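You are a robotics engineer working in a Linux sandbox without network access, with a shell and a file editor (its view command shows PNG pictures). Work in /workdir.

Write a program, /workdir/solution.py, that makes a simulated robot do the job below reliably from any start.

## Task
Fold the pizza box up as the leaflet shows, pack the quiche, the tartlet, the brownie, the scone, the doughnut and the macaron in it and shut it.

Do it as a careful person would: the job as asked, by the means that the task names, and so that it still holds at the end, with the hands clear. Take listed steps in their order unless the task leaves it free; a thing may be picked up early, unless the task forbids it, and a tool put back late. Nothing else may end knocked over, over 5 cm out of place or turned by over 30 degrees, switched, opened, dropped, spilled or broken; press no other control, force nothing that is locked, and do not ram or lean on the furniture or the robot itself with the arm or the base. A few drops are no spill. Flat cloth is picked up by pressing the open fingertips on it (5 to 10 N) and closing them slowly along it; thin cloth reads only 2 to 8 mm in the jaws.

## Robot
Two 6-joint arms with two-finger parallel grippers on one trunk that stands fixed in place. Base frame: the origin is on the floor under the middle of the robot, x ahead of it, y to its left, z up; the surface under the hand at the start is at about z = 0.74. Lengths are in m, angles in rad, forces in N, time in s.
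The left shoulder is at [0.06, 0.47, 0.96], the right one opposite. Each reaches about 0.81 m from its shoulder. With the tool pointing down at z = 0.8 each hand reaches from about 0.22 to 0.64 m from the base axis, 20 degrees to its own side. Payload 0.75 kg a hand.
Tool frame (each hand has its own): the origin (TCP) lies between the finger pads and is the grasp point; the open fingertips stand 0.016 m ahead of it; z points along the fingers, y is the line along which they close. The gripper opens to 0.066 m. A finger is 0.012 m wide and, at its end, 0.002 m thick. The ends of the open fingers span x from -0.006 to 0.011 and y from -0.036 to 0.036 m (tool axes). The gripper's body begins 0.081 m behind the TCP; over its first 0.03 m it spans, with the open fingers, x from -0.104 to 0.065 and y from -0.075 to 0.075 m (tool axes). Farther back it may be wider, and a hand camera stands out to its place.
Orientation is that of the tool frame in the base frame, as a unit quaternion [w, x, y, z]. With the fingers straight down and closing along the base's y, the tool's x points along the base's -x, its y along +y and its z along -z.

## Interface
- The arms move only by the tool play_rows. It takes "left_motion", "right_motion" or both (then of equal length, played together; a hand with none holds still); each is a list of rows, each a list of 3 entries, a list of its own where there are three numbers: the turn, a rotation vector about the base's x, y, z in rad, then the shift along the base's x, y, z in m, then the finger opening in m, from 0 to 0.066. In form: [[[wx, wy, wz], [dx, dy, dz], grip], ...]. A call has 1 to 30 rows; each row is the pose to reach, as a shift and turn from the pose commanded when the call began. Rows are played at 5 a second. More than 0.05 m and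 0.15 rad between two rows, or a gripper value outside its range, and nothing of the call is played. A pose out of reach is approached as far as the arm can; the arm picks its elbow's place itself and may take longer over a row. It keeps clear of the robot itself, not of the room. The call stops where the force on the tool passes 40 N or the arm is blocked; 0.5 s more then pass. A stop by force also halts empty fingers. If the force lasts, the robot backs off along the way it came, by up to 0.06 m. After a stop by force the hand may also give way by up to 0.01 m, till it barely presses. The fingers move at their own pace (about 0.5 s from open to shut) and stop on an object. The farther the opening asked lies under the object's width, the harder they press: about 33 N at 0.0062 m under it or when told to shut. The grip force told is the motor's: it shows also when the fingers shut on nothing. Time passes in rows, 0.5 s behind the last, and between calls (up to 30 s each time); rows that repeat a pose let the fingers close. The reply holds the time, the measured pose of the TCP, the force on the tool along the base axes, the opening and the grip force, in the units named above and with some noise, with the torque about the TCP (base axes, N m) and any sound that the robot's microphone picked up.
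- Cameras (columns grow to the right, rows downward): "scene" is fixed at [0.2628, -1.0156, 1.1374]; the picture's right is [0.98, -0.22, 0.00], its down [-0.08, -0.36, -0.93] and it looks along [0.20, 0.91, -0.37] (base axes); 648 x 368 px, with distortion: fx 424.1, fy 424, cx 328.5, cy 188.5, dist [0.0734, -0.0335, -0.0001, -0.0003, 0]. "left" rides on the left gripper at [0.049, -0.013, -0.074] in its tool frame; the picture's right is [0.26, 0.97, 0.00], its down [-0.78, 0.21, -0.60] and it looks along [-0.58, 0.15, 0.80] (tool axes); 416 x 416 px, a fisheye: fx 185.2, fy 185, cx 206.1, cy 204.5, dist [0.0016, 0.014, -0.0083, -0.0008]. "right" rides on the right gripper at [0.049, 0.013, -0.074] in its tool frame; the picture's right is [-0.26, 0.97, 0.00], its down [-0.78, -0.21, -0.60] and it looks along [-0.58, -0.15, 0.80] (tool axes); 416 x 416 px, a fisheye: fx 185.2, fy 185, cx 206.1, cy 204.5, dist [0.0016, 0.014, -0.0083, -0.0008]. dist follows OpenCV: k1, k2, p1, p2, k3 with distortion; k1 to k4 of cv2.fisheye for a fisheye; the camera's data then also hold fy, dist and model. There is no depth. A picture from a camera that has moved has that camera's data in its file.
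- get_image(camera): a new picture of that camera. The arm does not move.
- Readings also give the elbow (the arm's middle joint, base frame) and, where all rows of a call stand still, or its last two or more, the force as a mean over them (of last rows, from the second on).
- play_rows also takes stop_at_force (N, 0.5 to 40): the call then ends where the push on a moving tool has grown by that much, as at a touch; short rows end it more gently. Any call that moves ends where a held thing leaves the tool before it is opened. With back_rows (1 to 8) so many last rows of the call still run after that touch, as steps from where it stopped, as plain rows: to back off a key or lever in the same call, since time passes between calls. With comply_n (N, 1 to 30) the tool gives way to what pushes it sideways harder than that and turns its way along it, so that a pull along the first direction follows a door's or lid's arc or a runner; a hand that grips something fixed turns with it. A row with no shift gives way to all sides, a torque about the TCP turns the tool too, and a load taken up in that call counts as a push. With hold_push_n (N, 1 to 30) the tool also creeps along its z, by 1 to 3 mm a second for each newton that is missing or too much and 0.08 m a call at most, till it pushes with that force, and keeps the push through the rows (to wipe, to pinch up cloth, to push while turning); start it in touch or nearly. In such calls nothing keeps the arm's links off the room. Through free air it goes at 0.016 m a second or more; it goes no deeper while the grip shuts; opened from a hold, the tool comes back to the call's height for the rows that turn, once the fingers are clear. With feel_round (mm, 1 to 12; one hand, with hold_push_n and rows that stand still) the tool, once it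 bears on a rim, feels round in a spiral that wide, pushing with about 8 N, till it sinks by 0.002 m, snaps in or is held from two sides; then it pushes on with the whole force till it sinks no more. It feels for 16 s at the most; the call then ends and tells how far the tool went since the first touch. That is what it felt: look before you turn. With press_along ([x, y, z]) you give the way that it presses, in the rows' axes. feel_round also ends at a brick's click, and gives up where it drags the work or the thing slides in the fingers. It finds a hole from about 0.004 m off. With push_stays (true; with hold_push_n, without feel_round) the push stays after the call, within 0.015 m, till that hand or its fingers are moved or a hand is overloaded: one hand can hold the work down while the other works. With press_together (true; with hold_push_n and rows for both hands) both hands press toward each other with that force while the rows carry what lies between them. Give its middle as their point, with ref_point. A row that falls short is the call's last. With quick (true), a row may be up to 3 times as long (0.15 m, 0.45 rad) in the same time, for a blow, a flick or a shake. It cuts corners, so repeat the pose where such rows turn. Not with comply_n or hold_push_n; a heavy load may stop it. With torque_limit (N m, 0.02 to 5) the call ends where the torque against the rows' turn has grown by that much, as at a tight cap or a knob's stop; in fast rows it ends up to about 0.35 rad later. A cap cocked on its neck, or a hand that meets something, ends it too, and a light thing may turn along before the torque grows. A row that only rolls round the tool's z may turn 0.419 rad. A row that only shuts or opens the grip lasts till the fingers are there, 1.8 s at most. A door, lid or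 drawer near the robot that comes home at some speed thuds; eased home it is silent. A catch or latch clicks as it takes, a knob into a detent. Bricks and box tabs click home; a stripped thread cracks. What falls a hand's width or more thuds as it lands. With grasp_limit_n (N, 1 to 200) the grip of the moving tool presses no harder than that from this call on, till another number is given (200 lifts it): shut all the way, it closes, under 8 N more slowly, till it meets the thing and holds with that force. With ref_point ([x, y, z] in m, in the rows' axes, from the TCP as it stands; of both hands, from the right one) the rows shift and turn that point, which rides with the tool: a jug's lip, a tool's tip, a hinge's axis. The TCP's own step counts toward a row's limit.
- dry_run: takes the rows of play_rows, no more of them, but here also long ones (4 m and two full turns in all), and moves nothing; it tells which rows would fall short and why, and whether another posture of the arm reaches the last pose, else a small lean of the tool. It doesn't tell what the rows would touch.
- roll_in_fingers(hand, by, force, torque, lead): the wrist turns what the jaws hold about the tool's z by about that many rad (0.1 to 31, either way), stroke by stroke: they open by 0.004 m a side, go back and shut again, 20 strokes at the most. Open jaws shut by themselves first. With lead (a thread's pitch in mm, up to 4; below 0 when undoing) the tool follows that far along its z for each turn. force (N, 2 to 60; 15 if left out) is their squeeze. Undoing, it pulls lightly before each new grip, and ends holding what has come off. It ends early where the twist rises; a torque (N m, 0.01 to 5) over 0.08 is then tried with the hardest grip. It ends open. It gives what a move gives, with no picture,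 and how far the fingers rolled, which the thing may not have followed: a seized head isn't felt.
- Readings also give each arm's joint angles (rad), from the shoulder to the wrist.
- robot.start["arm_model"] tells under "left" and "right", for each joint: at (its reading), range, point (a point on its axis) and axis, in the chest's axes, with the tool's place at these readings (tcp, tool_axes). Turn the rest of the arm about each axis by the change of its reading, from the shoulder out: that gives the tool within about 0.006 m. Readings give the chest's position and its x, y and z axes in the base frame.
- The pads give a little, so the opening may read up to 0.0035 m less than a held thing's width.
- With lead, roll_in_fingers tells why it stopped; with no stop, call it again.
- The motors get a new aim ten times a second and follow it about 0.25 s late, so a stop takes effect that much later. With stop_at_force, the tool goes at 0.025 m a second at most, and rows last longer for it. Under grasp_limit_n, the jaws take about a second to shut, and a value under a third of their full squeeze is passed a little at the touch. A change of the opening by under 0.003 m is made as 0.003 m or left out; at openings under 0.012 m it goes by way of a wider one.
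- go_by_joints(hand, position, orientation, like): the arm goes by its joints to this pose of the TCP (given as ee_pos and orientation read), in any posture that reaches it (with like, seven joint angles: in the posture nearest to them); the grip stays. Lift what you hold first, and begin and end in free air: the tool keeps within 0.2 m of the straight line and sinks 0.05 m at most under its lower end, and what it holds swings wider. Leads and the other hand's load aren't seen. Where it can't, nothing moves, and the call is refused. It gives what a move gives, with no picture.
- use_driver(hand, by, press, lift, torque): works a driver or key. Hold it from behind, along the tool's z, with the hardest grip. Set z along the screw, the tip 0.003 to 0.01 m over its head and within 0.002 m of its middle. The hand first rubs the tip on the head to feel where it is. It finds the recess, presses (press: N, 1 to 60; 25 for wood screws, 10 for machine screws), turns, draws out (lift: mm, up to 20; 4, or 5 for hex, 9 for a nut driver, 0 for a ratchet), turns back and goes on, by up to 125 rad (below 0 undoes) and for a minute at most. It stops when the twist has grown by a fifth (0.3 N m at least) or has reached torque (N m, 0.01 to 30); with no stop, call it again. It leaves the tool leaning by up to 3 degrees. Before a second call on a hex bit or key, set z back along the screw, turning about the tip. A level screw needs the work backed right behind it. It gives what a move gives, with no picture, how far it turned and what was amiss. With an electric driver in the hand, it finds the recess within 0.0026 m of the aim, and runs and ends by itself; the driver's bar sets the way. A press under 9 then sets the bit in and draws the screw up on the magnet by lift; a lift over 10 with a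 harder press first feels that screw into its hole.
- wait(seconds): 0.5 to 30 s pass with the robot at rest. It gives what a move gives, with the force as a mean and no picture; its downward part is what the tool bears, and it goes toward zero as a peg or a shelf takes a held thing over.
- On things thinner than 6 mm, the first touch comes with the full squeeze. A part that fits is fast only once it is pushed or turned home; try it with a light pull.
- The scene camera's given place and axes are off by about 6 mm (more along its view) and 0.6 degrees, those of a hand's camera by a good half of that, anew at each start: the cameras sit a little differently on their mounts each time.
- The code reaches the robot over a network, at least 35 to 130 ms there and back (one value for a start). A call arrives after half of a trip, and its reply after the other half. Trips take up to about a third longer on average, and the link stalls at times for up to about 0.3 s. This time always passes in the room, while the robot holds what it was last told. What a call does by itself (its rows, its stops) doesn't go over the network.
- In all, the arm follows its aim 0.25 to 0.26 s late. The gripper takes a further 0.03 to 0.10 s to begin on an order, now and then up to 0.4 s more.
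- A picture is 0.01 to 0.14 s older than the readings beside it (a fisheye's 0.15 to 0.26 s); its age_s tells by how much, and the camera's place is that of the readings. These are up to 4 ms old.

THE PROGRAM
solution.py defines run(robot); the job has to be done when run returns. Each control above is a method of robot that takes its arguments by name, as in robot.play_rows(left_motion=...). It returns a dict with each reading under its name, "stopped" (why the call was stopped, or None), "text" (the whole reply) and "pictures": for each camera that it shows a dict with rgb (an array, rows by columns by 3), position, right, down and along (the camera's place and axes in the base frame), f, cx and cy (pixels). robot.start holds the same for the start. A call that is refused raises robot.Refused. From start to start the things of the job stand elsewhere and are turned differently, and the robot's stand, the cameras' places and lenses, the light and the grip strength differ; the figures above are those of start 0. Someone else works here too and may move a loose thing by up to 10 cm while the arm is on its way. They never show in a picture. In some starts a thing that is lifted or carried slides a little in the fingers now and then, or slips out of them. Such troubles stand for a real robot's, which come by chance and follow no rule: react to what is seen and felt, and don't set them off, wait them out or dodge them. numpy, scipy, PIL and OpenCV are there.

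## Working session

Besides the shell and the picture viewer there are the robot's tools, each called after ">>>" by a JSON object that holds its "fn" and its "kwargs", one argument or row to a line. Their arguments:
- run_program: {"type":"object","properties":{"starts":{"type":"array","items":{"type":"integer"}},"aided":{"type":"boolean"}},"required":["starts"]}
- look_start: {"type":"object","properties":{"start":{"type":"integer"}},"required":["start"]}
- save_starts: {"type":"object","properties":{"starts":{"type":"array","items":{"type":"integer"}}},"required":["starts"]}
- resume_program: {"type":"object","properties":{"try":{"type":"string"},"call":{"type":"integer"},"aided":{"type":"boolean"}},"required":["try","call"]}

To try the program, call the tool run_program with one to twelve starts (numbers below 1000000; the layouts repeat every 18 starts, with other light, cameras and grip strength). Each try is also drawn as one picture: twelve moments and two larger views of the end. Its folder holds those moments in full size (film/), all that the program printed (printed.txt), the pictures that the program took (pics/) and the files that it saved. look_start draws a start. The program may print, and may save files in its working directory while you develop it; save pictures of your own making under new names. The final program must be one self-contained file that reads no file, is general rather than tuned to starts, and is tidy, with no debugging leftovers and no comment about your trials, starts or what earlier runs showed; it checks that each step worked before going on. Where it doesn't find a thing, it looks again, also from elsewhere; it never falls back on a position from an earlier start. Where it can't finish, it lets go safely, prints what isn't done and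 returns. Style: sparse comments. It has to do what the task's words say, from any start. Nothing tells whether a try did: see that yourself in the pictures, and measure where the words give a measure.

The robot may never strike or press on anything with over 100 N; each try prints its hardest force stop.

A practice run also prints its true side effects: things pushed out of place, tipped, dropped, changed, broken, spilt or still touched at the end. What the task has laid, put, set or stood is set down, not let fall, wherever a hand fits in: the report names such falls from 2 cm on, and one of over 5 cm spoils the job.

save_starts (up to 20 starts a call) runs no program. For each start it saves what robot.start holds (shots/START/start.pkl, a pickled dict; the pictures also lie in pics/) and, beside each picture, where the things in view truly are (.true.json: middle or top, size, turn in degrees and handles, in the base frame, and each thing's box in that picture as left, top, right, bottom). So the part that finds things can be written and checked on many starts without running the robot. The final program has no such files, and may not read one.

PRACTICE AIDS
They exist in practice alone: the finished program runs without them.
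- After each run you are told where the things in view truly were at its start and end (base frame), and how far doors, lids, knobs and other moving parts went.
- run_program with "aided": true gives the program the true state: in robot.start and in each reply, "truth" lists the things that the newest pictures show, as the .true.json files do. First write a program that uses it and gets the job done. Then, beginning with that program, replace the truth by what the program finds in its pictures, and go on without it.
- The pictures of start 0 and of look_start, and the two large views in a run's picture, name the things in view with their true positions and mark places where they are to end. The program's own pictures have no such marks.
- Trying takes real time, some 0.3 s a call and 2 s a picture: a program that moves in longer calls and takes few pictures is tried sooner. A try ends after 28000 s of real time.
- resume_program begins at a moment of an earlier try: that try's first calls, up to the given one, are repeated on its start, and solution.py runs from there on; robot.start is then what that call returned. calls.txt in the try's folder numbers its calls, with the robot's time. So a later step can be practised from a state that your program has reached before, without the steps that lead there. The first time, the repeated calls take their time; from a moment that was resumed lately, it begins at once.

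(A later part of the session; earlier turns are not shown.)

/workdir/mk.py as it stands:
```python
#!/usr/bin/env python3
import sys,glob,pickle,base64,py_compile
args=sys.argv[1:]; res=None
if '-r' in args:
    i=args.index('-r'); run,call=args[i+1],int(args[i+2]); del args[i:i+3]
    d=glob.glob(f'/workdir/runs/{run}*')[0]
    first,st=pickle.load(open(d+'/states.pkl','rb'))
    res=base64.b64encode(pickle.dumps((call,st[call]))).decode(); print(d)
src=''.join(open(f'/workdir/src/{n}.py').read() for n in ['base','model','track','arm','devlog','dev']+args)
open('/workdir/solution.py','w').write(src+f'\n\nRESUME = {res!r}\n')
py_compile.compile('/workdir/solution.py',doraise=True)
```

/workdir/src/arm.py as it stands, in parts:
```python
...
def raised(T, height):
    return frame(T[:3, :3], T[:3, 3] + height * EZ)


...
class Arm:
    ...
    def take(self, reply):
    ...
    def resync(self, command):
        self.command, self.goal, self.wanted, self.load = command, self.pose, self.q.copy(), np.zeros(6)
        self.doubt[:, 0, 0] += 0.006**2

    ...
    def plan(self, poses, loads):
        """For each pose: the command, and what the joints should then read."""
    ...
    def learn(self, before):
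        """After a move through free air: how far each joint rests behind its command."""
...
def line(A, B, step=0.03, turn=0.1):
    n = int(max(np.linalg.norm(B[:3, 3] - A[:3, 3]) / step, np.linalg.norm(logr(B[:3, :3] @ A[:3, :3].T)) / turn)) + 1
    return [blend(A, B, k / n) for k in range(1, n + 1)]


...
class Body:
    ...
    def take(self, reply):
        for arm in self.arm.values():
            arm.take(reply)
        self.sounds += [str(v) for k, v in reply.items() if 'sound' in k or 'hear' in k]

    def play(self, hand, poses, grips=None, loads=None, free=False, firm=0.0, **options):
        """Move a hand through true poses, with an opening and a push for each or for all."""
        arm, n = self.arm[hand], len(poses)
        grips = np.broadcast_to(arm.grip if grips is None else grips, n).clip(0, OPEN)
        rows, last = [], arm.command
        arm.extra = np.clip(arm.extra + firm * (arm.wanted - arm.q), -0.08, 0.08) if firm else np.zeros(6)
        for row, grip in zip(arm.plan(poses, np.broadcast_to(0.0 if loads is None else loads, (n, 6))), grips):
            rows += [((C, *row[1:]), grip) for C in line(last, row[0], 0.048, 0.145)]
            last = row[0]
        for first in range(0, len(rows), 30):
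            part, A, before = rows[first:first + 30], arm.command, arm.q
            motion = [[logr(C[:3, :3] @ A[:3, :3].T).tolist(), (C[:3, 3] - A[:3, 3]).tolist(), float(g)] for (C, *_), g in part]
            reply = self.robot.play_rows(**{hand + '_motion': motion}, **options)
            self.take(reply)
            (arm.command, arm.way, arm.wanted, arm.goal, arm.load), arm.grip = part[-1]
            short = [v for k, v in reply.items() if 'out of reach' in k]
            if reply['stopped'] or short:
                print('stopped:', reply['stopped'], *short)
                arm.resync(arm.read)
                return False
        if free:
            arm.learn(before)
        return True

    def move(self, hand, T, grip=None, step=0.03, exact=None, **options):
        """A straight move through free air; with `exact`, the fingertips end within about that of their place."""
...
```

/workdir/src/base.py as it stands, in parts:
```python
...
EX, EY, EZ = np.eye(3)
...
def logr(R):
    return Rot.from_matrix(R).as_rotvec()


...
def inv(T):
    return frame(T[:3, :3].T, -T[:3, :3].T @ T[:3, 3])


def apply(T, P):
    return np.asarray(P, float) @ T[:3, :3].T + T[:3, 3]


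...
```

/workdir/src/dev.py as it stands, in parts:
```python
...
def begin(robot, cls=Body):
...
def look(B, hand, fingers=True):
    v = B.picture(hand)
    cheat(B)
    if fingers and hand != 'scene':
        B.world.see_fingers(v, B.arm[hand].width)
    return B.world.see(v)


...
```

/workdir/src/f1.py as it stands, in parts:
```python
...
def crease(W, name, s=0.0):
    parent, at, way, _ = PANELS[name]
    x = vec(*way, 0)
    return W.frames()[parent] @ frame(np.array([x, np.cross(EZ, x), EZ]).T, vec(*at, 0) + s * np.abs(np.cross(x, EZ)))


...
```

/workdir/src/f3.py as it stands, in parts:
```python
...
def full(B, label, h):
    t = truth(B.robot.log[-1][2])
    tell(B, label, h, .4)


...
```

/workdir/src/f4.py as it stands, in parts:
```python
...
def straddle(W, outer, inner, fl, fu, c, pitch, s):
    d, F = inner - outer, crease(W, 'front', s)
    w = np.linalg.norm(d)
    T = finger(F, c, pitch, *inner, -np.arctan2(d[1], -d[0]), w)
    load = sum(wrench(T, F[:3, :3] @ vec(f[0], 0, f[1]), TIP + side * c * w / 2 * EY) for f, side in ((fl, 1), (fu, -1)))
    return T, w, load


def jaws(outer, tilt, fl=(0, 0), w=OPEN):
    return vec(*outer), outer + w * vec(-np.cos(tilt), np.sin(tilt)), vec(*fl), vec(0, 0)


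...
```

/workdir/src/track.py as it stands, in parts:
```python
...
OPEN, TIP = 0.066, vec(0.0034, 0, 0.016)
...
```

```bash
cd /workdir && cat src/devlog.py src/dev.py src/f1.py src/f2.py
```

```text
import pickle as _pk, base64 as _b64, copy as _cp


class Logged:
    def __init__(self, robot):
        self.r, self.log, self.states, self.first = robot, [], {}, 0
        self.start, self.Refused = robot.start, robot.Refused
        self.log.append(('start', {}, robot.start, None))
        self.note, self.B = None, None

    def __getattr__(self, name):
        def call(**kw):
            if self.B is not None:
                self.states[self.count] = freeze(self.B)
            r = getattr(self.r, name)(**kw)
            self.log.append((name, kw, r, self.note))
            self.note = None
            return r
        return call

    @property
    def count(self):
        return self.first + len(self.log) - 1

    def save(self):
        if self.B is not None:
            self.states[self.count] = freeze(self.B)
        _pk.dump(self.log, open('log.pkl', 'wb'))
        _pk.dump((self.first, self.states), open('states.pkl', 'wb'))


def freeze(B):
    d = {k: v for k, v in vars(B).items() if k not in ('robot', 'world', 'arm')}
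    return _pk.dumps(dict(body=d, world={k: v for k, v in vars(B.world).items() if k != 'debug'},
                          arm={h: {k: v for k, v in vars(a).items() if k != 'world'} for h, a in B.arm.items()}))


def thaw(cls, robot, text):
    first, raw = _pk.loads(_b64.b64decode(text))
    s = _pk.loads(raw)
    B = cls.__new__(cls)
    vars(B).update(s['body'])
    B.robot, B.world, B.arm = robot, World(), {}
    vars(B.world).update(s['world'])
    for h in HANDS:
        a = B.arm[h] = Arm.__new__(Arm)
        vars(a).update(s['arm'][h])
        a.world = B.world
        vars(a).setdefault('extra', np.zeros(6))
    robot.first = first
    return B


TRUE = {'side+': 'left side', 'side-': 'right side', 'front ear+': 'left front ear', 'front ear-': 'right front ear',
        'back ear+': 'left back ear', 'back ear-': 'right back ear', 'wing+': 'left lid wing', 'wing-': 'right lid wing',
        'front': 'front wall', 'top': 'wall top', 'inner': 'inner wall', 'back': 'back wall', 'lid': 'lid', 'flap': 'lid flap'}
SHORT = {k: k.replace('front ear', 'fe').replace('back ear', 'be').replace('side', 's').replace('wing', 'w') for k in TRUE}
SEEN = {}


def truth(reply):
    return {t['name']: t for t in reply.get('truth', [])}


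def tell(B, label, hand=None, least=1.5):
    t = truth(B.robot.log[-1][2])
    s = f'{B.robot.count} {label}:'
    for k, n in TRUE.items():
        a = t.get('pizza box ' + n)
        if a and abs(a['now'] - SEEN.get(k, 0)) > least:
            s += f" {SHORT[k]}={a['now']:.0f}"
            SEEN[k] = a['now']
    if 'pizza box' in t:
        b = t['pizza box']
        p = vec(*np.multiply(b['centre'], 1e3), wrap(np.radians(b['yaw'] - 180)) * 57.3, b['tilt'])
        if np.abs(p - SEEN.get('box', 0)).max() > 1.5:
            s += " box(%.0f,%.0f,%.0f,%.0f,t%.0f)" % tuple(p)
            SEEN['box'] = p
    for h in ([hand] if isinstance(hand, str) else hand or []):
        a = B.arm[h]
        p = (apply(a.pose, TIP) - apply(a.goal, TIP)) @ B.world.box[:3, :3] * 1e3
        s += f" {h[0]} off({p[0]:.1f},{p[1]:.1f},{p[2]:.1f}) w{a.width*1e3:.1f} g{a.squeeze:.0f} F({a.force[0]:.0f},{a.force[1]:.0f},{a.force[2]:.0f})"
    extra = [k for k in B.robot.log[-1][2] if not k.startswith(('left', 'right', 'chest', 'clock', 'truth', 'text', 'stop', 'pictures', 'taken'))]
    s += ''.join(f' <{k}: {B.robot.log[-1][2][k]}>' for k in extra)
    if B.sounds:
        s += ' ' + str(B.sounds)
        B.sounds.clear()
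    print(s)


def begin(robot, cls=Body):
    if RESUME:
        B = thaw(cls, robot, RESUME)
    else:
        B = cls(robot)
        if 'truth' in robot.start:
            b = truth(robot.start)['pizza box']
            B.world.forget(B.world.at['box'], [b['centre'][0], b['centre'][1], wrap(np.radians(b['yaw'] - 180))], [.002, .002, .01])
    robot.B = B
    return B


def cheat(B):
    """Start the tracker from the truth."""
    t = truth(B.robot.log[-1][2])
    W = B.world
    for k, n in TRUE.items():
        a = t.get('pizza box ' + n)
        if a and abs(np.radians(a['now']) - W.angles[k]) > .03:
            W.set_angle(k, np.radians(a['now']), .03)
    b = t.get('pizza box')
    W.loosen()
    if b and np.linalg.norm(W.get('box')[:2] - b['centre'][:2]) > .006:
        W.forget(W.at['box'], [b['centre'][0], b['centre'][1], wrap(np.radians(b['yaw'] - 180))], [.003, .003, .015])


def look(B, hand, fingers=True):
    v = B.picture(hand)
    cheat(B)
    if fingers and hand != 'scene':
        B.world.see_fingers(v, B.arm[hand].width)
    return B.world.see(v)


def run(robot):
    np.set_printoptions(precision=4, suppress=True, linewidth=170)
    robot = Logged(robot)
    try:
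        job(robot)
    finally:
        robot.save()


import itertools


def crease(W, name, s=0.0):
    parent, at, way, _ = PANELS[name]
    x = vec(*way, 0)
    return W.frames()[parent] @ frame(np.array([x, np.cross(EZ, x), EZ]).T, vec(*at, 0) + s * np.abs(np.cross(x, EZ)))


def finger(F, c, pitch, x, z, roll, w):
    """The tool with the low corner of its inner fingertip at (x, z) of a crease's frame."""
    R = ry(-roll) @ rx(pitch) @ aim(-EZ, c * EY)
    corner = TIP - np.clip(c * pitch * 10, -1, 1) * 0.0049 * EX
    return F @ held(R, vec(x, 0, z), corner - c * w / 2 * EY)


LENGTH = {'side': .0496, 'wing': .0418, 'flap': .0416, 'top': .0543, 'front': .057}
SPOTS = {'side': (0, -.03, .03, -.06, .06), 'wing': (-.01, -.04, .02), 'flap': (0, -.03, .03), 'top': (0, -.015, .015), 'front': (0,)}


def choose(W, name, hands=HANDS):
    best = None
    for h, c, pitch, s in itertools.product(hands, (-1, 1), (0, .15, -.15, .3, -.3, .45, -.45), SPOTS[name.strip('+-')]):
        F = crease(W, name, s)
        cost = strain(h, [finger(F, c, pitch, 0, .05, -.05, OPEN), finger(F, c, pitch, 0, 0, .5, .05), finger(F, c, pitch, -.05, 0, .9, .04)])
        cost += abs(pitch) + abs(s) * 3 + .05 * abs(ik(h, finger(F, c, pitch, 0, 0, 0, OPEN))[5])
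        if best is None or cost < best[0]:
            best = cost, h, c, pitch, s
    print('choose', name, best)
    return best[1:]


def total(W, name):
    return W.angles[name] + (W.angles['inner'] if name == 'top' else 0)


def lift(B, name, h, c, pitch, s, press=18, squeeze=7):
    W, arm, L = B.world, B.arm[h], LENGTH[name.strip('+-')]
    a, low, top = .0025, -.05, .9
    F = crease(W, name, s)
    w = a + L * np.cos(total(W, name)); w0 = min(OPEN, w + .007)
    def at(x, z, roll, w): return finger(F, c, pitch, x, z, roll, w)
    def down(T, w, f=press): return wrench(T, -f * EZ, TIP - c * w / 2 * EY)
    out = .02 * (name == 'front')
    B.travel(h, at(out - a, .03, low, w0), w0, .09); look(B, h)
    F = crease(W, name, s)
    if out: B.move(h, at(out - a, .009, low, w0))
    B.move(h, at(-a, .007, low, w0), exact=.0015); tell(B, 'over', h)
    T = at(-a, .001, low, w0)
    B.play(h, [T] * 4, loads=[down(T, w0, f) for f in np.linspace(2, press, 4)]); tell(B, 'press', h)
    ws = np.r_[w0, np.linspace(w0, w, 4), w]
    B.play(h, [at(-a, .001, low, x) for x in ws], 0.0, down(T, w), grasp_limit_n=squeeze); tell(B, 'close', h)
    w = arm.width
    P = [at(-a, .001, r, w - .003 * r) for r in np.linspace(low, top, 12)[1:]]
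    B.play(h, P, 0.0, [down(T, w) for T in P]); tell(B, 'roll', h)
    w = arm.width
    B.play(h, [at(-a - .002, z, top, w) for z in (.002, .007)] + [at(-a - .004, .009, top, .062)] * 2, [0, 0, .062, .062])
    B.play(h, line(arm.goal, at(-a - .02, .03, top, OPEN)) + line(at(-a - .02, .03, top, OPEN), at(-a - .004, .07, 0, OPEN)), OPEN, free=True)
    n = look(B, h); tell(B, f'off {n[0]}/{n[1]}')


def push(B, name, h, c, pitch, s, press=15, want=np.radians(180), hard=0, hold=0):
    W, arm, L = B.world, B.arm[h], LENGTH[name.strip('+-')]
    F = crease(W, name, s)
    t0 = total(W, name)
    a = min(.060 - L * np.cos(t0), .028 if name == 'top' else L + .004)
    top = min(.87, np.arcsin(min(1, .026 / a)))
    end = min(want, top + np.arccos(max(-1, (.003 - a * np.cos(top)) / L)))
    def at(x, z, roll, w): return finger(F, c, pitch, x, z, roll, w)
    def down(T, w, f=press): return wrench(T, -f * EZ, TIP - c * w / 2 * EY)
    B.travel(h, at(-a, .06, 0, OPEN), OPEN, .07)
    B.move(h, at(-a, .007, 0, OPEN), exact=.0015)
    T = at(-a, .001, 0, OPEN)
    B.play(h, [T] * 4, loads=[down(T, OPEN, f) for f in np.linspace(2, press, 4)]); tell(B, f'press a={a:.3f} end={np.degrees(end):.0f}', h)
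    def fold(th, z=.001):
        phi = np.clip(.65 * (th - t0 - .25), 0, top)
        w = a * np.cos(phi) + L * np.cos(th - phi) + .0015 if th - phi < np.pi / 2 else (.0015 + a * np.sin(th)) / np.sin(th - phi)
        w = min(OPEN, w + .004 * (name == 'top') * min(1, th / 2))
        return at(-a, z, phi, w), w
    last = t0
    for th in np.linspace(t0, end, 4)[1:]:
        P = [fold(t) for t in np.linspace(last, th, 7)]; last = th
        B.play(h, [p for p, w in P], [w for p, w in P], [down(p, w) for p, w in P], grasp_limit_n=8 if th < 1.4 else 20); tell(B, f'slide {np.degrees(th):.0f}', h)
    if hold:
        B.take(B.robot.wait(seconds=hold)); tell(B, f'held {hold}', h)
    if hard:
        for f in np.linspace(hard / 2, hard, 2):
            T, w = fold(np.radians(140 + .8 * f))
            normal = F[:3, :3] @ vec(-.4, 0, -.92)
            B.play(h, [T] * 3, w - .003, down(T, w, 6) + wrench(T, f * normal, TIP + c * w / 2 * EY), grasp_limit_n=200); tell(B, f'hard {f:.0f}', h)
        T, w = fold(np.radians(135))
        B.play(h, [T] * 2, w, down(T, w, 8))
        end = np.radians(135)
    P = [fold(t, z) for t, z in zip(np.linspace(end, t0 - .1, 14), [.001] * 12 + [.003, .008])]
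    B.play(h, [p for p, w in P] + line(P[-1][0], at(-a, .07, 0, OPEN)), [P[0][1]] + [w for p, w in P[:-1]] + [OPEN] * len(line(P[-1][0], at(-a, .07, 0, OPEN))),
           [down(p, w, np.interp(k, [0, 2, 10, 13], [press, 9, 9, 0])) for k, (p, w) in enumerate(P)] + [np.zeros(6)] * len(line(P[-1][0], at(-a, .07, 0, OPEN))))
    n = look(B, h); tell(B, f'off {n[0]}/{n[1]}')


def fold_up(B, name, hands=HANDS, pushes=2):
    W = B.world
    how = choose(W, name, hands)
    for k in range(4):
        if total(W, name) > .55: break
        lift(B, name, *how)
    else:
        raise Trouble(name)
    for k in range(pushes):
        if k == pushes - 1 and name[0] == 's': push(B, name, *how, want=np.radians(138), hard=20)
        else: push(B, name, *how)


def parking(h):
    return frame(aim(-EZ, -EX), (.28, -SIGN[h] * .33, .98))


def survey(B, h, v):
    B.travel(h, B.world.box @ held(aim(-EZ + .3 * unit((B.world.box[:3, 3] - SHOULDER[h]) * [1, 1, 0]), SIGN[h] * -EY - .5 * EX), vec(-.03, v, .14)), OPEN)
    print('survey', h, look(B, h))


def leaning(hand, point, tilt, spin=0.0):
    out = unit((point - SHOULDER[hand]) * [1, 1, 0])
    return aim(out * np.sin(tilt) - EZ * np.cos(tilt), -rz(spin) @ out)


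def pin(B, h, local, force=12, least=.3):
    W, arm = B.world, B.arm[h]
    def at(z, tilt):
        p = apply(W.box, vec(*local, z))
        return held(leaning(h, p, tilt), p, TIP + .0049 * EX * (tilt > .1))
    tilt = min(np.arange(-.2, .8, .05), key=lambda t: strain(h, [at(.08, t), at(0, t)]) + abs(t - least))
    B.travel(h, at(.06, tilt), 0.0); look(B, h, False)
    B.move(h, at(.007, tilt), exact=.002)
    T = at(.001, tilt)
    B.play(h, [T] * 4, loads=[wrench(T, -f * EZ) for f in np.linspace(2, force, 4)]); tell(B, f'pin tilt {tilt:.2f}', h)


def unpin(B, h):
    arm = B.arm[h]
    B.play(h, [raised(arm.goal, .002)] + line(arm.goal, raised(arm.goal, .08)), free=True)



def ear_poses(W, name, c, pitch, roll):
    sx, sy = (1 if name[-1] == '+' else -1), (1 if name[0] == 'f' else -1)
    rest = W.angles['side' + name[-1]]
    R = ry(sx * roll) @ rx(pitch) @ aim(-EZ, c * EY)
    inward = -sx * np.sign(R[0, 1])
    def at(th, up=0, back=False):
        t = 1.58 if back else np.interp(th, [1.3, 2.0], [rest, 1.55])
        u, d = .046 * np.sin(th) - .008 * np.clip(1.8 - th, 0, 1), .046 * np.cos(th) + .009 - np.interp(th, [1.6, 2.8], [0, .004])
        w = np.clip(u + (.002 if back else np.interp(th, [1.4, 2.0], [.02, .002])), 0.002, OPEN)
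        p = vec(sx * (.0965 + .042 * np.cos(t) - u), sy * (.098 + d), .042 * np.sin(t) + u * np.cos(t) + up)
        return W.box @ held(R, p, TIP - .016 * EZ + inward * w / 2 * EY), w
    return at


def ear(B, name, h, end=3.0):
    W, arm = B.world, B.arm[h]
    best = None
    for c, pitch, roll in itertools.product((-1, 1), np.arange(-.6, .61, .15), (0, .15, -.15, .3, -.3)):
        at = ear_poses(W, name, c, pitch, roll)
        cost = strain(h, [at(-.3, .04)[0], at(-.3)[0], at(1.5)[0], at(3)[0]]) + .8 * abs(pitch) + 1.5 * abs(roll)
        cost += .05 * abs(ik(h, at(0)[0])[5])
        if best is None or cost < best[0]: best = cost, c, pitch, roll
    print('ear', name, h, np.round(best, 2))
    at = ear_poses(W, name, *best[1:])
    B.travel(h, *at(-.3, .045)); look(B, h)
    at = ear_poses(W, name, *best[1:])
    B.move(h, *at(-.3), exact=.003)
    marks = [-.3, .5, 1, 1.5, 2, 2.5, end]
    for a, b in zip(marks, marks[1:]):
        P, ws = zip(*[at(t) for t in np.linspace(a, b, 5)[1:]])
        B.play(h, P, ws, grasp_limit_n=15); tell(B, f'ear {np.degrees(b):.0f}', h)
    P, ws = zip(*[at(t, 0, True) for t in np.linspace(end, 1.2, 14)[1:]] + [at(1.2, 0, True), at(1.2, .02, True), at(1.2, .05)])
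    B.play(h, P, (arm.grip,) + ws[:-1], free=True)
    n = look(B, h); tell(B, f'off {n[0]}/{n[1]}')


def place(B, h, x, y, yaw, side='side-', s=0.0):
    W, arm = B.world, B.arm[h]
    sx = 1 if side[-1] == '+' else -1
    target = frame(rz(yaw), (x, y, TABLE + CARD / 2))
    t = W.angles[side]
    def at(box, c, pitch, up=0):
        return box @ held(rx(pitch) @ aim(-EZ, c * EY), vec(sx * (.0965 + .04 * np.cos(t)), s, .028 + up))
    c, pitch = min(itertools.product((-1, 1), np.arange(-.6, .61, .15)), key=lambda k: abs(k[1]) + strain(h, [at(W.box, *k, .05), at(W.box, *k), at(target, *k)]))
    B.travel(h, at(W.box, c, pitch, .05), .035); look(B, h)
    B.move(h, at(W.box, c, pitch), exact=.002)
    B.play(h, [arm.goal] * 3, 0.0, grasp_limit_n=20); tell(B, 'gripped', h)
    B.move(h, at(target, c, pitch), step=.008); tell(B, 'moved', h)
    B.play(h, [arm.goal] * 3 + line(arm.goal, at(target, c, pitch, .06)), .035)
    n = look(B, h); tell(B, f'off {n[0]}/{n[1]}')
```

```bash
cd /workdir && cat src/f3.py src/f4.py src/e20.py src/e21.py src/e14.py src/e10.py
```

```text
def roll_state(front, psi, r, low):
    """Fingertips and their forces, ahead of and above the front crease."""
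    def along(a): return vec(np.cos(a), np.sin(a))
    def out(a): return vec(np.sin(a), -np.cos(a))
    def moment(f, p): return p[0] * f[1] - p[1] * f[0]
    outer = low * along(front) + .0015 * out(front)
    top = np.interp(psi, [1.3, 1.7, 3.14], [.3, .6, 1.5])
    inner = .05 * along(front) + .007 * along(front + top) + r * along(front + psi) + .0015 * out(front + psi)
    fu = -out(front + psi) * SPRING * np.interp(psi, [1.3, 1.7, 3.14], [0, .37, .72]) / r
    fl = -out(front) * max(0, SPRING * (.26 + .4 * (front - .26)) - moment(fu, inner)) / low
    return outer, inner, fl, fu


SPRING = .3


def roll_over(B, h):
    W, arm = B.world, B.arm[h]
    def jaws(outer, tilt, fl=(0, 0)): return vec(*outer), outer + OPEN * vec(-np.cos(tilt), np.sin(tilt)), vec(*fl), vec(0, 0)
    def at(state, c, pitch, s):
        outer, inner, fl, fu = state
        d, F = inner - outer, crease(W, 'front', s)
        w = np.linalg.norm(d)
        T = finger(F, c, pitch, *inner, -np.arctan2(d[1], -d[0]), w)
        load = sum(wrench(T, F[:3, :3] @ vec(f[0], 0, f[1]), TIP + side * c * w / 2 * EY) for f, side in ((fl, 1), (fu, -1)))
        return T, w, load
    def up(front, low):
        o, _, fl, _ = roll_state(front, 1.3, .04, low)
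        return jaws(o, .75, fl)
    FRONT = 1.43
    rise = [jaws((.068, .085), .55), jaws((.062, .010), .6), jaws((.04, .012), .75)] + [up(f, l) for f, l in zip(np.linspace(.6, FRONT, 5), np.linspace(.032, .036, 5))]
    over = [roll_state(np.interp(p, [2.2, 3], [FRONT, 1.55]), p, np.interp(p, [1.2, 2.1], [.041, .034]), np.interp(p, [1.5, 2.1, 2.6], [.034, .024, .017]))
            for p in np.r_[1.15:2:.12, 2.15:3.15:.16, 3.14]]
    best = min((strain(h, [at(k, c, p, s)[0] for k in rise[::2] + over[::5]]) + abs(p) + 5 * abs(s), c, p, s)
               for c in (-1, 1) for p in np.arange(-.6, .61, .1) for s in (-.055,))
    print('roll', np.round(best, 2))
    how = best[1:]
    B.travel(h, *at(rise[0], *how)[:2]); look(B, h); B.picture('right')
    B.move(h, *at(rise[1], *how)[:2], exact=.002); tell(B, 'behind', h)
    states = rise[1:] + rise[-1:] + over
    for k, (a, b) in enumerate(zip(states, states[1:])):
        P, ws, loads = zip(*[at([x + t * (y - x) for x, y in zip(a, b)], *how) for t in np.linspace(0, 1, 4)[1:]])
        B.play(h, P, ws, loads, firm=.7, grasp_limit_n=200); tell(B, f'step {k} w{ws[-1] * 1e3:.0f}', h)
        if B.miss(h) > .018: return
    B.play(h, [arm.goal] * 3, 0.0, grasp_limit_n=14); tell(B, 'squeeze', h)


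def balls(hand, T, width):
    tool = [(.05, SIGN[hand] * .013, -.08, .02), (-.045, 0, -.125, .025), (-.08, 0, -.12, .033), (0, 0, -.13, .036), (0, 0, -.17, .04), (0, 0, -.21, .04)]
    for s in (-1, 1):
        tool += [(.003, s * (width / 2 + .003), .006, .008), (0, s * (width / 2 + .008), -.018, .016), (0, s * (width / 2 + .011), -.048, .024),
                 (0, s * .02, -.09, .027), (0, s * .055, -.09, .027)]
    tool = np.array(tool)
    on = chain(hand, ik(hand, T))[1]
    return np.vstack([np.c_[apply(T, tool[:, :3]), tool[:, 3]], np.c_[np.linspace(on[3], on[2], 6)[1:], np.full(5, .04)]])


def gap(a, b):
    return (np.linalg.norm(a[:, None, :3] - b[:, :3], axis=2) - a[:, None, 3] - b[:, 3]).min()


def full(B, label, h):
    t = truth(B.robot.log[-1][2])
    tell(B, label, h, .4)


def press_home(B, h='right'):
    W, arm, L = B.world, B.arm[h], B.arm['left']
    other = balls('left', L.pose, L.width)
    def at(v, z, tilt, way, spin):
        out = rz(way) @ EY
        R = aim(out * np.sin(tilt) - EZ * np.cos(tilt), -rz(spin) @ out)
        return W.box @ held(R, vec(.075, v, z), TIP - .0049 * EX * np.clip(R[2, 0] * 5, -1, 1))
    how = min(itertools.product(np.arange(.2, .71, .1), np.arange(-.8, .81, .2), np.arange(-1.6, 1.61, .4)),
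              key=lambda k: strain(h, [at(.03, .08, *k), at(.097, .05, *k)]) + k[0] + max(0, .04 - gap(other, balls(h, at(.097, .05, *k), 0))) * 100)
    print('press', np.round(how, 2), gap(other, balls(h, at(.097, .05, *how), 0)))
    B.play(h, [raised(arm.goal, .002)] + line(arm.goal, raised(arm.goal, .07)), free=True)
    B.travel(h, at(.04, .085, *how), 0.0, .08); n = look(B, h); full(B, 'over', h)
    B.move(h, at(.095, .064, *how), exact=.002); full(B, 'near', h)
    T = at(.095, .053, *how)
    for f in (5, 12, 20, 28):
        B.play(h, [T] * 3, 0.0, wrench(T, -f * EZ)); full(B, f'down {f}', h)
    B.picture('scene')
    B.play(h, [raised(arm.goal, .004)] + line(arm.goal, at(.03, .1, *how)), free=True)
    B.play('left', [L.goal] * 4, OPEN); full(B, 'open', 'left')


def along(a): return vec(np.cos(a), np.sin(a))
def outward(a): return vec(np.sin(a), -np.cos(a))


def on_inner(front, top, inner, r):
    return .05 * along(front) + .007 * along(front + top) + r * along(front + top + inner) + .0015 * outward(front + top + inner)


def straddle(W, outer, inner, fl, fu, c, pitch, s):
    d, F = inner - outer, crease(W, 'front', s)
    w = np.linalg.norm(d)
    T = finger(F, c, pitch, *inner, -np.arctan2(d[1], -d[0]), w)
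    load = sum(wrench(T, F[:3, :3] @ vec(f[0], 0, f[1]), TIP + side * c * w / 2 * EY) for f, side in ((fl, 1), (fu, -1)))
    return T, w, load


def jaws(outer, tilt, fl=(0, 0), w=OPEN):
    return vec(*outer), outer + w * vec(-np.cos(tilt), np.sin(tilt)), vec(*fl), vec(0, 0)


def raise_front(B, h):
    W, arm = B.world, B.arm[h]
    t0, i0, lean = W.angles['top'], W.angles['inner'], .42
    down = -vec(np.sin(lean), np.cos(lean))
    def first(f):
        a = f + t0 + i0
        E = on_inner(f, t0, i0, .0473)
        d = np.interp(f, [0, .5, .9], [E[1] * 0 + (on_inner(0, t0, i0, .0473)[1] - .002) / np.cos(lean), .012, .02])
        tip = E + d * down if a < np.pi / 2 - lean else on_inner(f, t0, i0, .0473 - d)
        return jaws(tip, lean, -outward(a) * np.interp(f, [0, .26, 1.5], [0, 1, 2.5]) - along(a) * np.interp(f, [0, .5, .9], [3, 2, 0]))
    def second(top):
        inner, r = np.interp(top, [t0, 1.5], [i0, .3]), np.interp(top, [t0, .8], [.027, .012])
        return jaws(on_inner(1.53, top, inner, r), np.interp(top, [t0, 1.2], [lean, .3]), -outward(1.53 + top + inner) * (.05 + .13 * top) / (r + .007))
    start = first(0)[0]
    states = [jaws(start + (.012, .05), lean), jaws(start + (.012, .002), lean)] + [first(f) for f in np.linspace(0, 1.5, 7)] + [second(t) for t in np.linspace(t0, 1.5, 8)[1:]]
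    best = min((strain(h, [straddle(W, *k, c, p, s)[0] for k in states[::2]]) + abs(p) + 5 * abs(s), c, p, s)
               for c in (-1, 1) for p in np.arange(-.6, .61, .1) for s in (0, -.015, .015))
    print('raise', np.round(best, 2))
    how = best[1:]
    B.travel(h, *straddle(W, *states[0], *how)[:2]); look(B, h); B.picture('right')
    B.move(h, *straddle(W, *states[1], *how)[:2], exact=.002); full(B, 'behind', h)
    states = states[1:]
    for k, (a, b) in enumerate(zip(states, states[1:])):
        P, ws, loads = zip(*[straddle(W, *[x + t * (y - x) for x, y in zip(a, b)], *how) for t in np.linspace(0, 1, 4)[1:]])
        B.play(h, P, ws, loads, firm=.5 * (k > 3)); full(B, f'step {k}', h)
        if B.miss(h) > .018: break
    B.take(B.robot.wait(seconds=6)); full(B, 'held', h)
    B.play(h, [straddle(W, *jaws(p, .3), *how)[0] for p in (vec(-.015, .062), vec(0, .07), vec(.02, .08), vec(.04, .09))], free=True)
    look(B, h); full(B, 'off', h)


def roll_in(B, h):
    W, arm = B.world, B.arm[h]
    def moment(f, p): return p[0] * f[1] - p[1] * f[0]
    def state(front, top, inner, bend=1.0, back=0.0):
        psi = top + inner
        a, r = front + psi, np.interp(psi, [1.7, 2.5], [.031, .038])
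        tip = on_inner(front, top, inner, r) + back * outward(a)
        low = np.interp(psi, [1.5, 2.5], [.034, .026])
        d = tip - low * along(front) - .004 * outward(front)
        tilt = min(.8, np.arctan2(d[1], -d[0]))
        fu = -outward(a) * bend * .17 / r
        fl = -outward(front) * max(0, .13 - moment(fu, tip)) / low * (tilt < .8)
        return tip + min(OPEN, np.linalg.norm(d)) * vec(np.cos(tilt), -np.sin(tilt)), tip, fl, fu
    def path():
        f0, t0, i0 = [W.angles[n] for n in ('front', 'top', 'inner')]
        o, t, *_ = state(f0, t0, i0, 0, .015)
        P = [(o + (0, .05), t + (0, .05), vec(0, 0), vec(0, 0)), state(f0, t0, i0, 0, .015)]
        P += [state(f0 + k * (1.42 - f0), t0 + .15 * k, i0 + .08 * k, .5 * k) for k in np.linspace(0, 1, 4)]
        for psi in np.linspace(t0 + i0 + .23, 2.5, 7)[1:]:
            top = np.interp(psi, [t0 + i0 + .23, 1.9, 2.5], [t0 + .15, 1.4, 1.5])
            P.append(state(np.interp(psi, [2, 2.5], [1.42, 1.5]), top, psi - top))
        return P + [jaws((.002, .02), -.15, w=w) for w in (.028, .02, .012)]
    best = min((strain(h, [straddle(W, *k, c, p, s)[0] for k in path()[::2]]) + abs(p) + 5 * abs(s), c, p, s)
               for c in (-1, 1) for p in np.arange(-.6, .61, .1) for s in (0, -.02, -.04))
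    print('roll', np.round(best, 2))
    how = best[1:]
    B.travel(h, *straddle(W, *path()[0], *how)[:2]); look(B, h); B.picture('right')
    states = path()[1:]
    B.move(h, *straddle(W, *states[0], *how)[:2], exact=.002); full(B, 'behind', h)
    for k, (a, b) in enumerate(zip(states, states[1:])):
        P, ws, loads = zip(*[straddle(W, *[x + t * (y - x) for x, y in zip(a, b)], *how) for t in np.linspace(0, 1, 4)[1:]])
        B.play(h, P, ws, loads, firm=.6 if k < 11 else .01, grasp_limit_n=200); full(B, f'step {k} w{ws[-1] * 1e3:.0f}', h)
        if B.miss(h) > .02: break
    B.play(h, [arm.goal] * 3, 0.0, firm=.01); full(B, 'squeeze', h)
    B.play(h, [straddle(W, *jaws((.002, .019), t, w=.01), *how)[0] for t in (-.1, -.05, 0, 0)], 0.0); full(B, 'upright', h)
    B.play(h, [arm.goal] * 3, arm.width + .006); full(B, 'ease', h)
    B.play(h, [arm.goal] * 3, OPEN); full(B, 'open', h)
    B.move(h, raised(arm.goal, .06))
    look(B, h); full(B, 'off', h)


def job(robot):
    B = begin(robot); W = B.world
    pin(B, 'right', (0, -.07))
    raise_front(B, 'left')


def job(robot):
    B = begin(robot); W = B.world
    B.travel('left', parking('left'))
    unpin(B, 'right')
    place(B, 'right', .36, -.10, 0, 'side+')
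    pin(B, 'right', (0, -.07))
    roll_in(B, 'left')


def job(robot):
    B = begin(robot); W = B.world
    place(B, 'right', .38, -.16, 0, 'side+')
    pin(B, 'left', (-.07, .19))
    for name in ('back ear-', 'back ear+', 'front ear+'):
        ear(B, name, 'right')
    unpin(B, 'left')
    pin(B, 'right', (0, -.16))
    ear(B, 'front ear-', 'left')
    unpin(B, 'right')
    B.travel('left', parking('left'))
    fold_up(B, 'top', ['right'], 1)
    lift(B, 'front', *choose(W, 'front', ['right']))
    place(B, 'right', .36, -.13, 0, 'side+')
    pin(B, 'right', (0, -.07))
    roll_over(B, 'left')
    unpin(B, 'right')
    B.picture('scene')


def job(robot):
    B = begin(robot); W = B.world
    for h in HANDS: B.jump(h, parking(h))
    survey(B, 'right', -.05)
    for name in ('side-', 'side+'):
        fold_up(B, name, ['right'])
    print(B.arm['right'].lag.T * 1e3)
    B.travel('right', parking('right'))
    B.picture('scene')
```

```bash
cd /workdir && cat runs/031*/printed.txt && cat runs/032*/printed.txt && cat dv.py t3.py && cat runs/031*/calls.txt | tail -30 | cut -c1-200
```

```text
roll [ 1.55 -1.   -0.6   0.  ]
233 behind: s+=80 fe+=93 fe-=91 be+=90 be-=90 front=31 top=53 inner=13 box(383,-170,741,-3,t0) l off(0.6,1.3,-0.9) w51.0 g0 F(-2,1,2)
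234 step 0 w43: front=33 top=54 l off(2.4,1.1,0.9) w42.1 g0 F(-1,3,1)
235 step 1 w43: front=40 top=63 inner=14 l off(0.9,1.3,0.6) w42.1 g0 F(-1,3,2)
236 step 2 w42: front=51 top=67 inner=14 l off(1.1,1.8,-0.9) w42.0 g0 F(-1,4,1)
237 step 3 w42: front=64 top=68 inner=15 l off(2.1,2.7,-0.3) w42.8 g1 F(-2,6,3)
238 step 4 w42: front=82 top=62 inner=14 l off(1.7,1.1,1.6) w42.6 g1 F(-1,5,3)
239 step 5 w40: s+=82 fe+=97 fe-=94 front=84 top=63 inner=19 l off(2.0,-0.9,3.7) w40.5 g2 F(0,4,6)
240 step 6 w38: s+=83 fe+=98 fe-=95 top=66 inner=23 l off(2.4,-1.4,5.3) w38.8 g4 F(1,3,8)
241 step 7 w36: s+=88 fe-=94 front=84 top=78 l off(2.7,-0.9,3.7) w36.6 g2 F(2,3,8)
242 step 8 w33: s+=91 fe+=95 fe-=91 front=83 top=88 inner=24 l off(2.1,-0.3,3.1) w34.1 g1 F(1,3,8)
243 step 9 w31: s+=92 fe-=92 front=84 top=86 inner=30 l off(2.2,-1.4,5.3) w32.4 g4 F(2,6,10)
244 step 10 w27: fe+=94 fe-=89 front=84 top=82 inner=42 l off(2.7,-2.2,6.8) w30.6 g6 F(2,6,12)
245 step 11 w23: s+=90 fe+=91 fe-=90 front=89 top=98 inner=47 l off(1.2,-2.3,2.6) w21.9 g2 F(2,4,9)
stopped: stopped in row 3 (left hand): the held thing left the tool; the commanded pose is now the measured one
246 step 12 w19: fe+=90 fe-=90 top=97 inner=62 l off(0.0,0.0,0.0) w18.9 g7 F(-1,1,2)
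247 step 13 w15: front=89 top=96 inner=63 back=1 box(382,-169,744,-3,t1) l off(-6.7,-4.5,2.4) w18.3 g14 F(-0,8,2)
248 step 14 w10: s+=90 top=90 inner=72 back=0 box(378,-173,742,-4,t0) l off(-12.3,-11.0,1.0) w16.6 g24 F(2,-5,-1)
249 squeeze: inner=73 l off(-12.4,-11.0,1.1) w16.5 g23 F(2,-4,-2)
250 open: s+=88 fe+=89 fe-=89 front=84 top=72 inner=48 box(387,-166,742,-5,t0) l off(-1.1,-5.9,9.0) w65.5 g0 F(0,-1,-0)
252 off: s+=80 fe+=88 fe-=88 front=51 top=56 inner=38 l off(6.4,-4.5,16.8) w65.3 g0 F(-1,1,-1)
roll [ 1.47  1.   -0.2  -0.05]
234 behind: s+=80 fe-=91 be+=90 be-=90 front=31 top=53 inner=13 box(383,-170,741,-3,t0) l off(-0.1,0.5,-1.0) w57.0 g0 F(-1,3,1)
235 step 0 w51: front=33 top=55 l off(1.5,0.9,-0.1) w49.9 g0 F(-1,2,2)
236 step 1 w51: front=42 top=62 inner=14 l off(1.4,2.0,-0.9) w49.9 g0 F(-2,3,1)
237 step 2 w50: front=51 top=68 inner=15 l off(0.8,1.5,-0.4) w49.8 g0 F(-1,4,1)
238 step 3 w49: front=78 top=54 inner=13 l off(0.8,-3.5,10.8) w49.3 g0 F(-3,7,9)
239 step 4 w49: s-=82 fe-=99 front=85 top=65 inner=16 l off(1.7,-0.1,-2.0) w50.0 g0 F(-0,4,3)
240 step 5 w47: s-=83 fe-=103 front=88 inner=19 l off(1.2,-0.9,1.0) w47.7 g2 F(-0,2,5)
241 step 6 w46: s-=84 fe-=106 front=90 top=66 inner=22 l off(0.9,-2.0,3.6) w47.9 g2 F(0,1,7)
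242 step 7 w45: s-=89 front=89 top=78 l off(0.4,-1.8,2.7) w45.4 g2 F(-1,2,6)
243 step 8 w43: s-=91 fe-=105 front=89 top=81 inner=24 l off(0.5,-1.8,5.7) w43.5 g2 F(-0,5,10)
244 step 9 w40: top=79 inner=27 l off(0.5,-2.8,11.1) w42.0 g4 F(-6,14,18)
245 step 10 w36: front=90 top=72 inner=38 l off(0.5,-4.6,14.9) w40.4 g10 F(-7,15,23)
246 step 11 w31: s-=92 fe-=104 front=91 top=66 inner=50 l off(0.7,-5.9,18.2) w38.4 g18 F(-7,18,28)
stopped: stopped in row 3 (left hand): the force on the tool passed its limit at 40 N (the readings are from after the stop); the commanded pose is now the measured one
247 step 12 w25: s-=90 fe-=90 front=89 top=97 inner=62 back=2 box(384,-171,745,-3,t2) l off(0.0,0.0,0.0) w25.1 g6 F(2,-3,-4) <stops so far: 1, the hardest at 40 N>
248 step 13 w19: front=89 top=94 inner=66 back=3 l off(-0.1,-4.8,5.5) w22.9 g22 F(-1,11,2) <stops so far: 1, the hardest at 40 N>
249 step 14 w12: top=91 inner=70 back=4 box(384,-171,748,-3,t3) l off(-4.1,-8.6,8.3) w22.1 g20 F(3,-1,0) <stops so far: 1, the hardest at 40 N>
250 step 15 w10: top=91 inner=71 back=1 box(376,-175,744,-3,t1) l off(-10.7,-12.2,1.6) w21.9 g20 F(4,-6,-0) <stops so far: 1, the hardest at 40 N>
251 squeeze: top=90 inner=72 l off(-10.8,-12.3,1.7) w21.7 g19 F(3,-6,-1) <stops so far: 1, the hardest at 40 N>
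252 ease: s-=89 front=88 top=86 inner=67 back=4 box(378,-172,749,-4,t4) l off(-5.8,-10.7,17.8) w27.4 g2 F(-1,-1,-3) <stops so far: 1, the hardest at 40 N>
253 open: fe-=89 front=56 top=54 inner=39 back=0 box(381,-178,742,-5,t0) l off(3.6,-9.6,24.9) w66.0 g0 F(2,-4,-1) <stops so far: 1, the hardest at 40 N>
255 off: front=51 l off(8.5,-10.7,32.7) w66.0 g0 F(0,0,-1) <taken: >
import sys;sys.path.insert(0,'/workdir/src')
import pickle,glob,numpy as np,cv2
np.set_printoptions(precision=4,suppress=True,linewidth=170)
def load(n,st=None):
    d=glob.glob(f'/workdir/runs/{int(n):03d}_start{"*" if st is None else st}')[0]
    return pickle.load(open(d+'/log.pkl','rb'))
def shots(L):
    out=[];last=L[0][2]
    for i,(name,kw,r,note) in enumerate(L):
        if 'clock' in r: last=r
        if name=='get_image':
            out.append(dict(i=i,cam=kw['camera'],pic=r['pictures'][kw['camera']],read=last,truth={t['name']:t for t in r.get('truth',[])},note=note))
    return out
def sheet(ims,cols,path='/workdir/v/a.png',scale=1,labels=None):
    ims=[cv2.resize(np.ascontiguousarray(i),None,fx=scale,fy=scale,interpolation=cv2.INTER_CUBIC if scale>=1 else cv2.INTER_AREA) for i in ims]
    H=max(i.shape[0] for i in ims);W=max(i.shape[1] for i in ims)
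    rows=(len(ims)+cols-1)//cols
    S=np.zeros((rows*H,cols*W,3),np.uint8)
    for k,i in enumerate(ims):
        cv2.putText(i,str(k if labels is None else labels[k]),(4,18),0,0.6,(255,255,0),2)
        S[k//cols*H:k//cols*H+i.shape[0],k%cols*W:k%cols*W+i.shape[1]]=i
    cv2.imwrite(path,S[:,:,::-1])
def scatter(x,y,c=None,xl=None,yl=None,W=300,H=230,grid=5):
    im=np.full((H,W,3),255,np.uint8);x=np.asarray(x,float);y=np.asarray(y,float)
    xl=xl or (x.min(),x.max());yl=yl or (y.min()-1,y.max()+1)
    px=lambda a:int((a-xl[0])/(xl[1]-xl[0])*(W-1));py=lambda a:int((yl[1]-a)/(yl[1]-yl[0])*(H-1))
    for g in np.arange(np.ceil(yl[0]/grid)*grid,yl[1],grid):
        cv2.line(im,(0,py(g)),(W,py(g)),(120,)*3 if g==0 else (220,)*3,1);cv2.putText(im,'%g'%g,(W-28,py(g)),0,.35,(0,0,0))
    cv2.line(im,(px(0),0),(px(0),H),(120,)*3,1);cv2.rectangle(im,(0,0),(W-1,H-1),(0,0,0))
    c=np.zeros(len(x)) if c is None else (np.asarray(c,float)-np.min(c))/(np.ptp(c)+1e-9)
    for a,b,k in zip(x,y,c): cv2.circle(im,(px(a),py(b)),2,(int(255*k),0,int(255*(1-k))),-1)
    return im
from dv import *
import sys
L=load(int(sys.argv[1])); S=shots(L)
print([(s['i'],s['cam']) for s in S])
idx=[int(a) for a in sys.argv[2:]] or range(len(S))
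sheet([S[i]['pic']['rgb'] for i in idx],min(3,len(idx)),scale=1 if len(idx)>2 else 1.5,labels=[S[i]['i'] for i in idx])
223 319.2 s play_rows
224 320.4 s play_rows
225 321.6 s play_rows
226 328.2 s wait
227 329.8 s play_rows
228 329.9 s get_image
229 333.7 s go_by_joints
230 335.0 s play_rows
231 335.1 s get_image
232 335.4 s get_image
233 336.6 s play_rows
234 338.3 s play_rows
235 339.6 s play_rows
236 340.8 s play_rows
237 342.0 s play_rows
238 343.2 s play_rows
239 344.4 s play_rows
240 346.1 s play_rows
241 347.4 s play_rows
242 348.6 s play_rows
243 349.8 s play_rows
244 351.2 s play_rows
245 352.5 s play_rows
246 354.6 s play_rows
247 356.4 s play_rows
248 357.6 s play_rows
249 358.8 s play_rows
250 360.0 s play_rows
251 361.0 s play_rows
252 361.1 s get_image
```

View /workdir/start0/pics/000_scene.png

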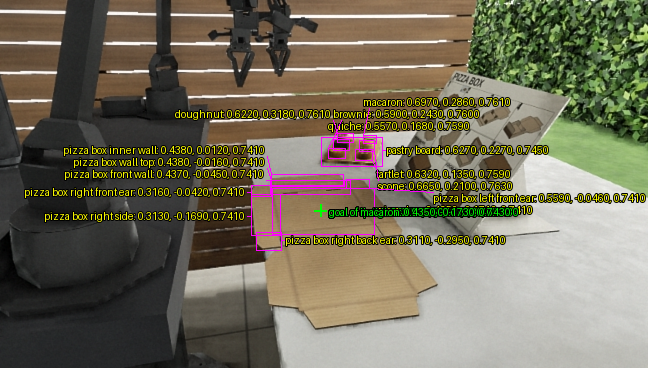

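```bash
cd /workdir && python3 - <<'E'
import re
s=open('src/arm.py').read()
old=s[s.index("        rows, last = [], arm.command\n"):s.index("        if free:\n            arm.learn(before)")]
new='''        arm.extra = np.clip(arm.extra + firm * (arm.wanted - arm.q), -0.08, 0.08) if firm else np.zeros(6)
        todo = list(zip(arm.plan(poses, np.broadcast_to(0.0 if loads is None else loads, (n, 6))), grips))
        while todo:
            rows, A, before = [], arm.command, arm.q
            for row, grip in todo:
                rows += [((C, *row[1:]), grip) for C in line(rows[-1][0][0] if rows else A, row[0], 0.048, 0.145)]
            part, todo = rows[:30], rows[30:]
            motion = [[logr(C[:3, :3] @ A[:3, :3].T).tolist(), (C[:3, 3] - A[:3, 3]).tolist(), float(g)] for (C, *_), g in part]
            reply = self.robot.play_rows(**{hand + '_motion': motion}, **options)
            self.take(reply)
            (arm.command, arm.way, arm.wanted, arm.goal, arm.load), arm.grip = part[-1]
            short = [v for k, v in reply.items() if 'out of reach' in k]
            gave = re.search(r'row (\\d+).*left the tool', reply['stopped'] or '')
            if gave and not carrying:
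                arm.command, todo = arm.read, rows[min(int(gave[1]), len(part)) - 1:]
            elif reply['stopped'] or short:
                print('stopped:', reply['stopped'], *short)
                arm.resync(arm.read)
                return False
'''
s=s.replace(old,new).replace("free=False, firm=0.0, **options","free=False, firm=0.0, carrying=False, **options")
open('src/arm.py','w').write(s)
b=open('src/base.py').read()
if 'import re' not in b: open('src/base.py','w').write('import re\n'+b)
E
cat > src/e22.py <<'E'


def where(B, h):
    arm = B.arm[h]
    F = inv(crease(B.world, 'front'))
    tips = sorted((apply(F @ arm.pose, TIP + s * arm.width / 2 * EY)[[0, 2]] * 1e3).round(1).tolist() for s in (-1, 1))
    return f'A{tips[0]} B{tips[1]}'


def job(robot):
    B = begin(robot); W = B.world; h = 'left'; arm = B.arm[h]
    how = (-1, -.6, 0)
    print(where(B, h))
    def go(label, states, firm=.5, grips=None):
        P, ws, loads = zip(*[straddle(W, *k, *how) for k in states])
        B.play(h, P, ws if grips is None else grips, loads, firm=firm, grasp_limit_n=200); full(B, f'{label} {where(B, h)}', h)
    for t, y, z, w in ((.3, .003, .022, .03), (.1, .003, .022, .033), (-.12, .005, .024, .034)):
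        go(f'turn {t}', [jaws((y, z), t, w=w)] * 3, .01)
    for w in (.028, .022, .016, .008):
        go(f'close {w}', [jaws((.005, .024), -.12, w=max(w, .013))] * 3, .01, w)
    for t in (-.06, 0, .06, .12, 0):
        go(f'roll {t}', [jaws((.0015 + .03 * max(0, -t), .024), t, w=arm.width)] * 3, .01, 0.0)
    B.play(h, [arm.goal] * 3, arm.width + .006); full(B, 'ease', h)
    B.play(h, [arm.goal] * 3, OPEN); full(B, 'open', h)
    B.move(h, raised(arm.goal, .06))
    look(B, h); full(B, 'off', h)
E
./mk.py f1 f2 f3 f4 e22 -r 031 245
```

```text
/workdir/runs/031_start15
```

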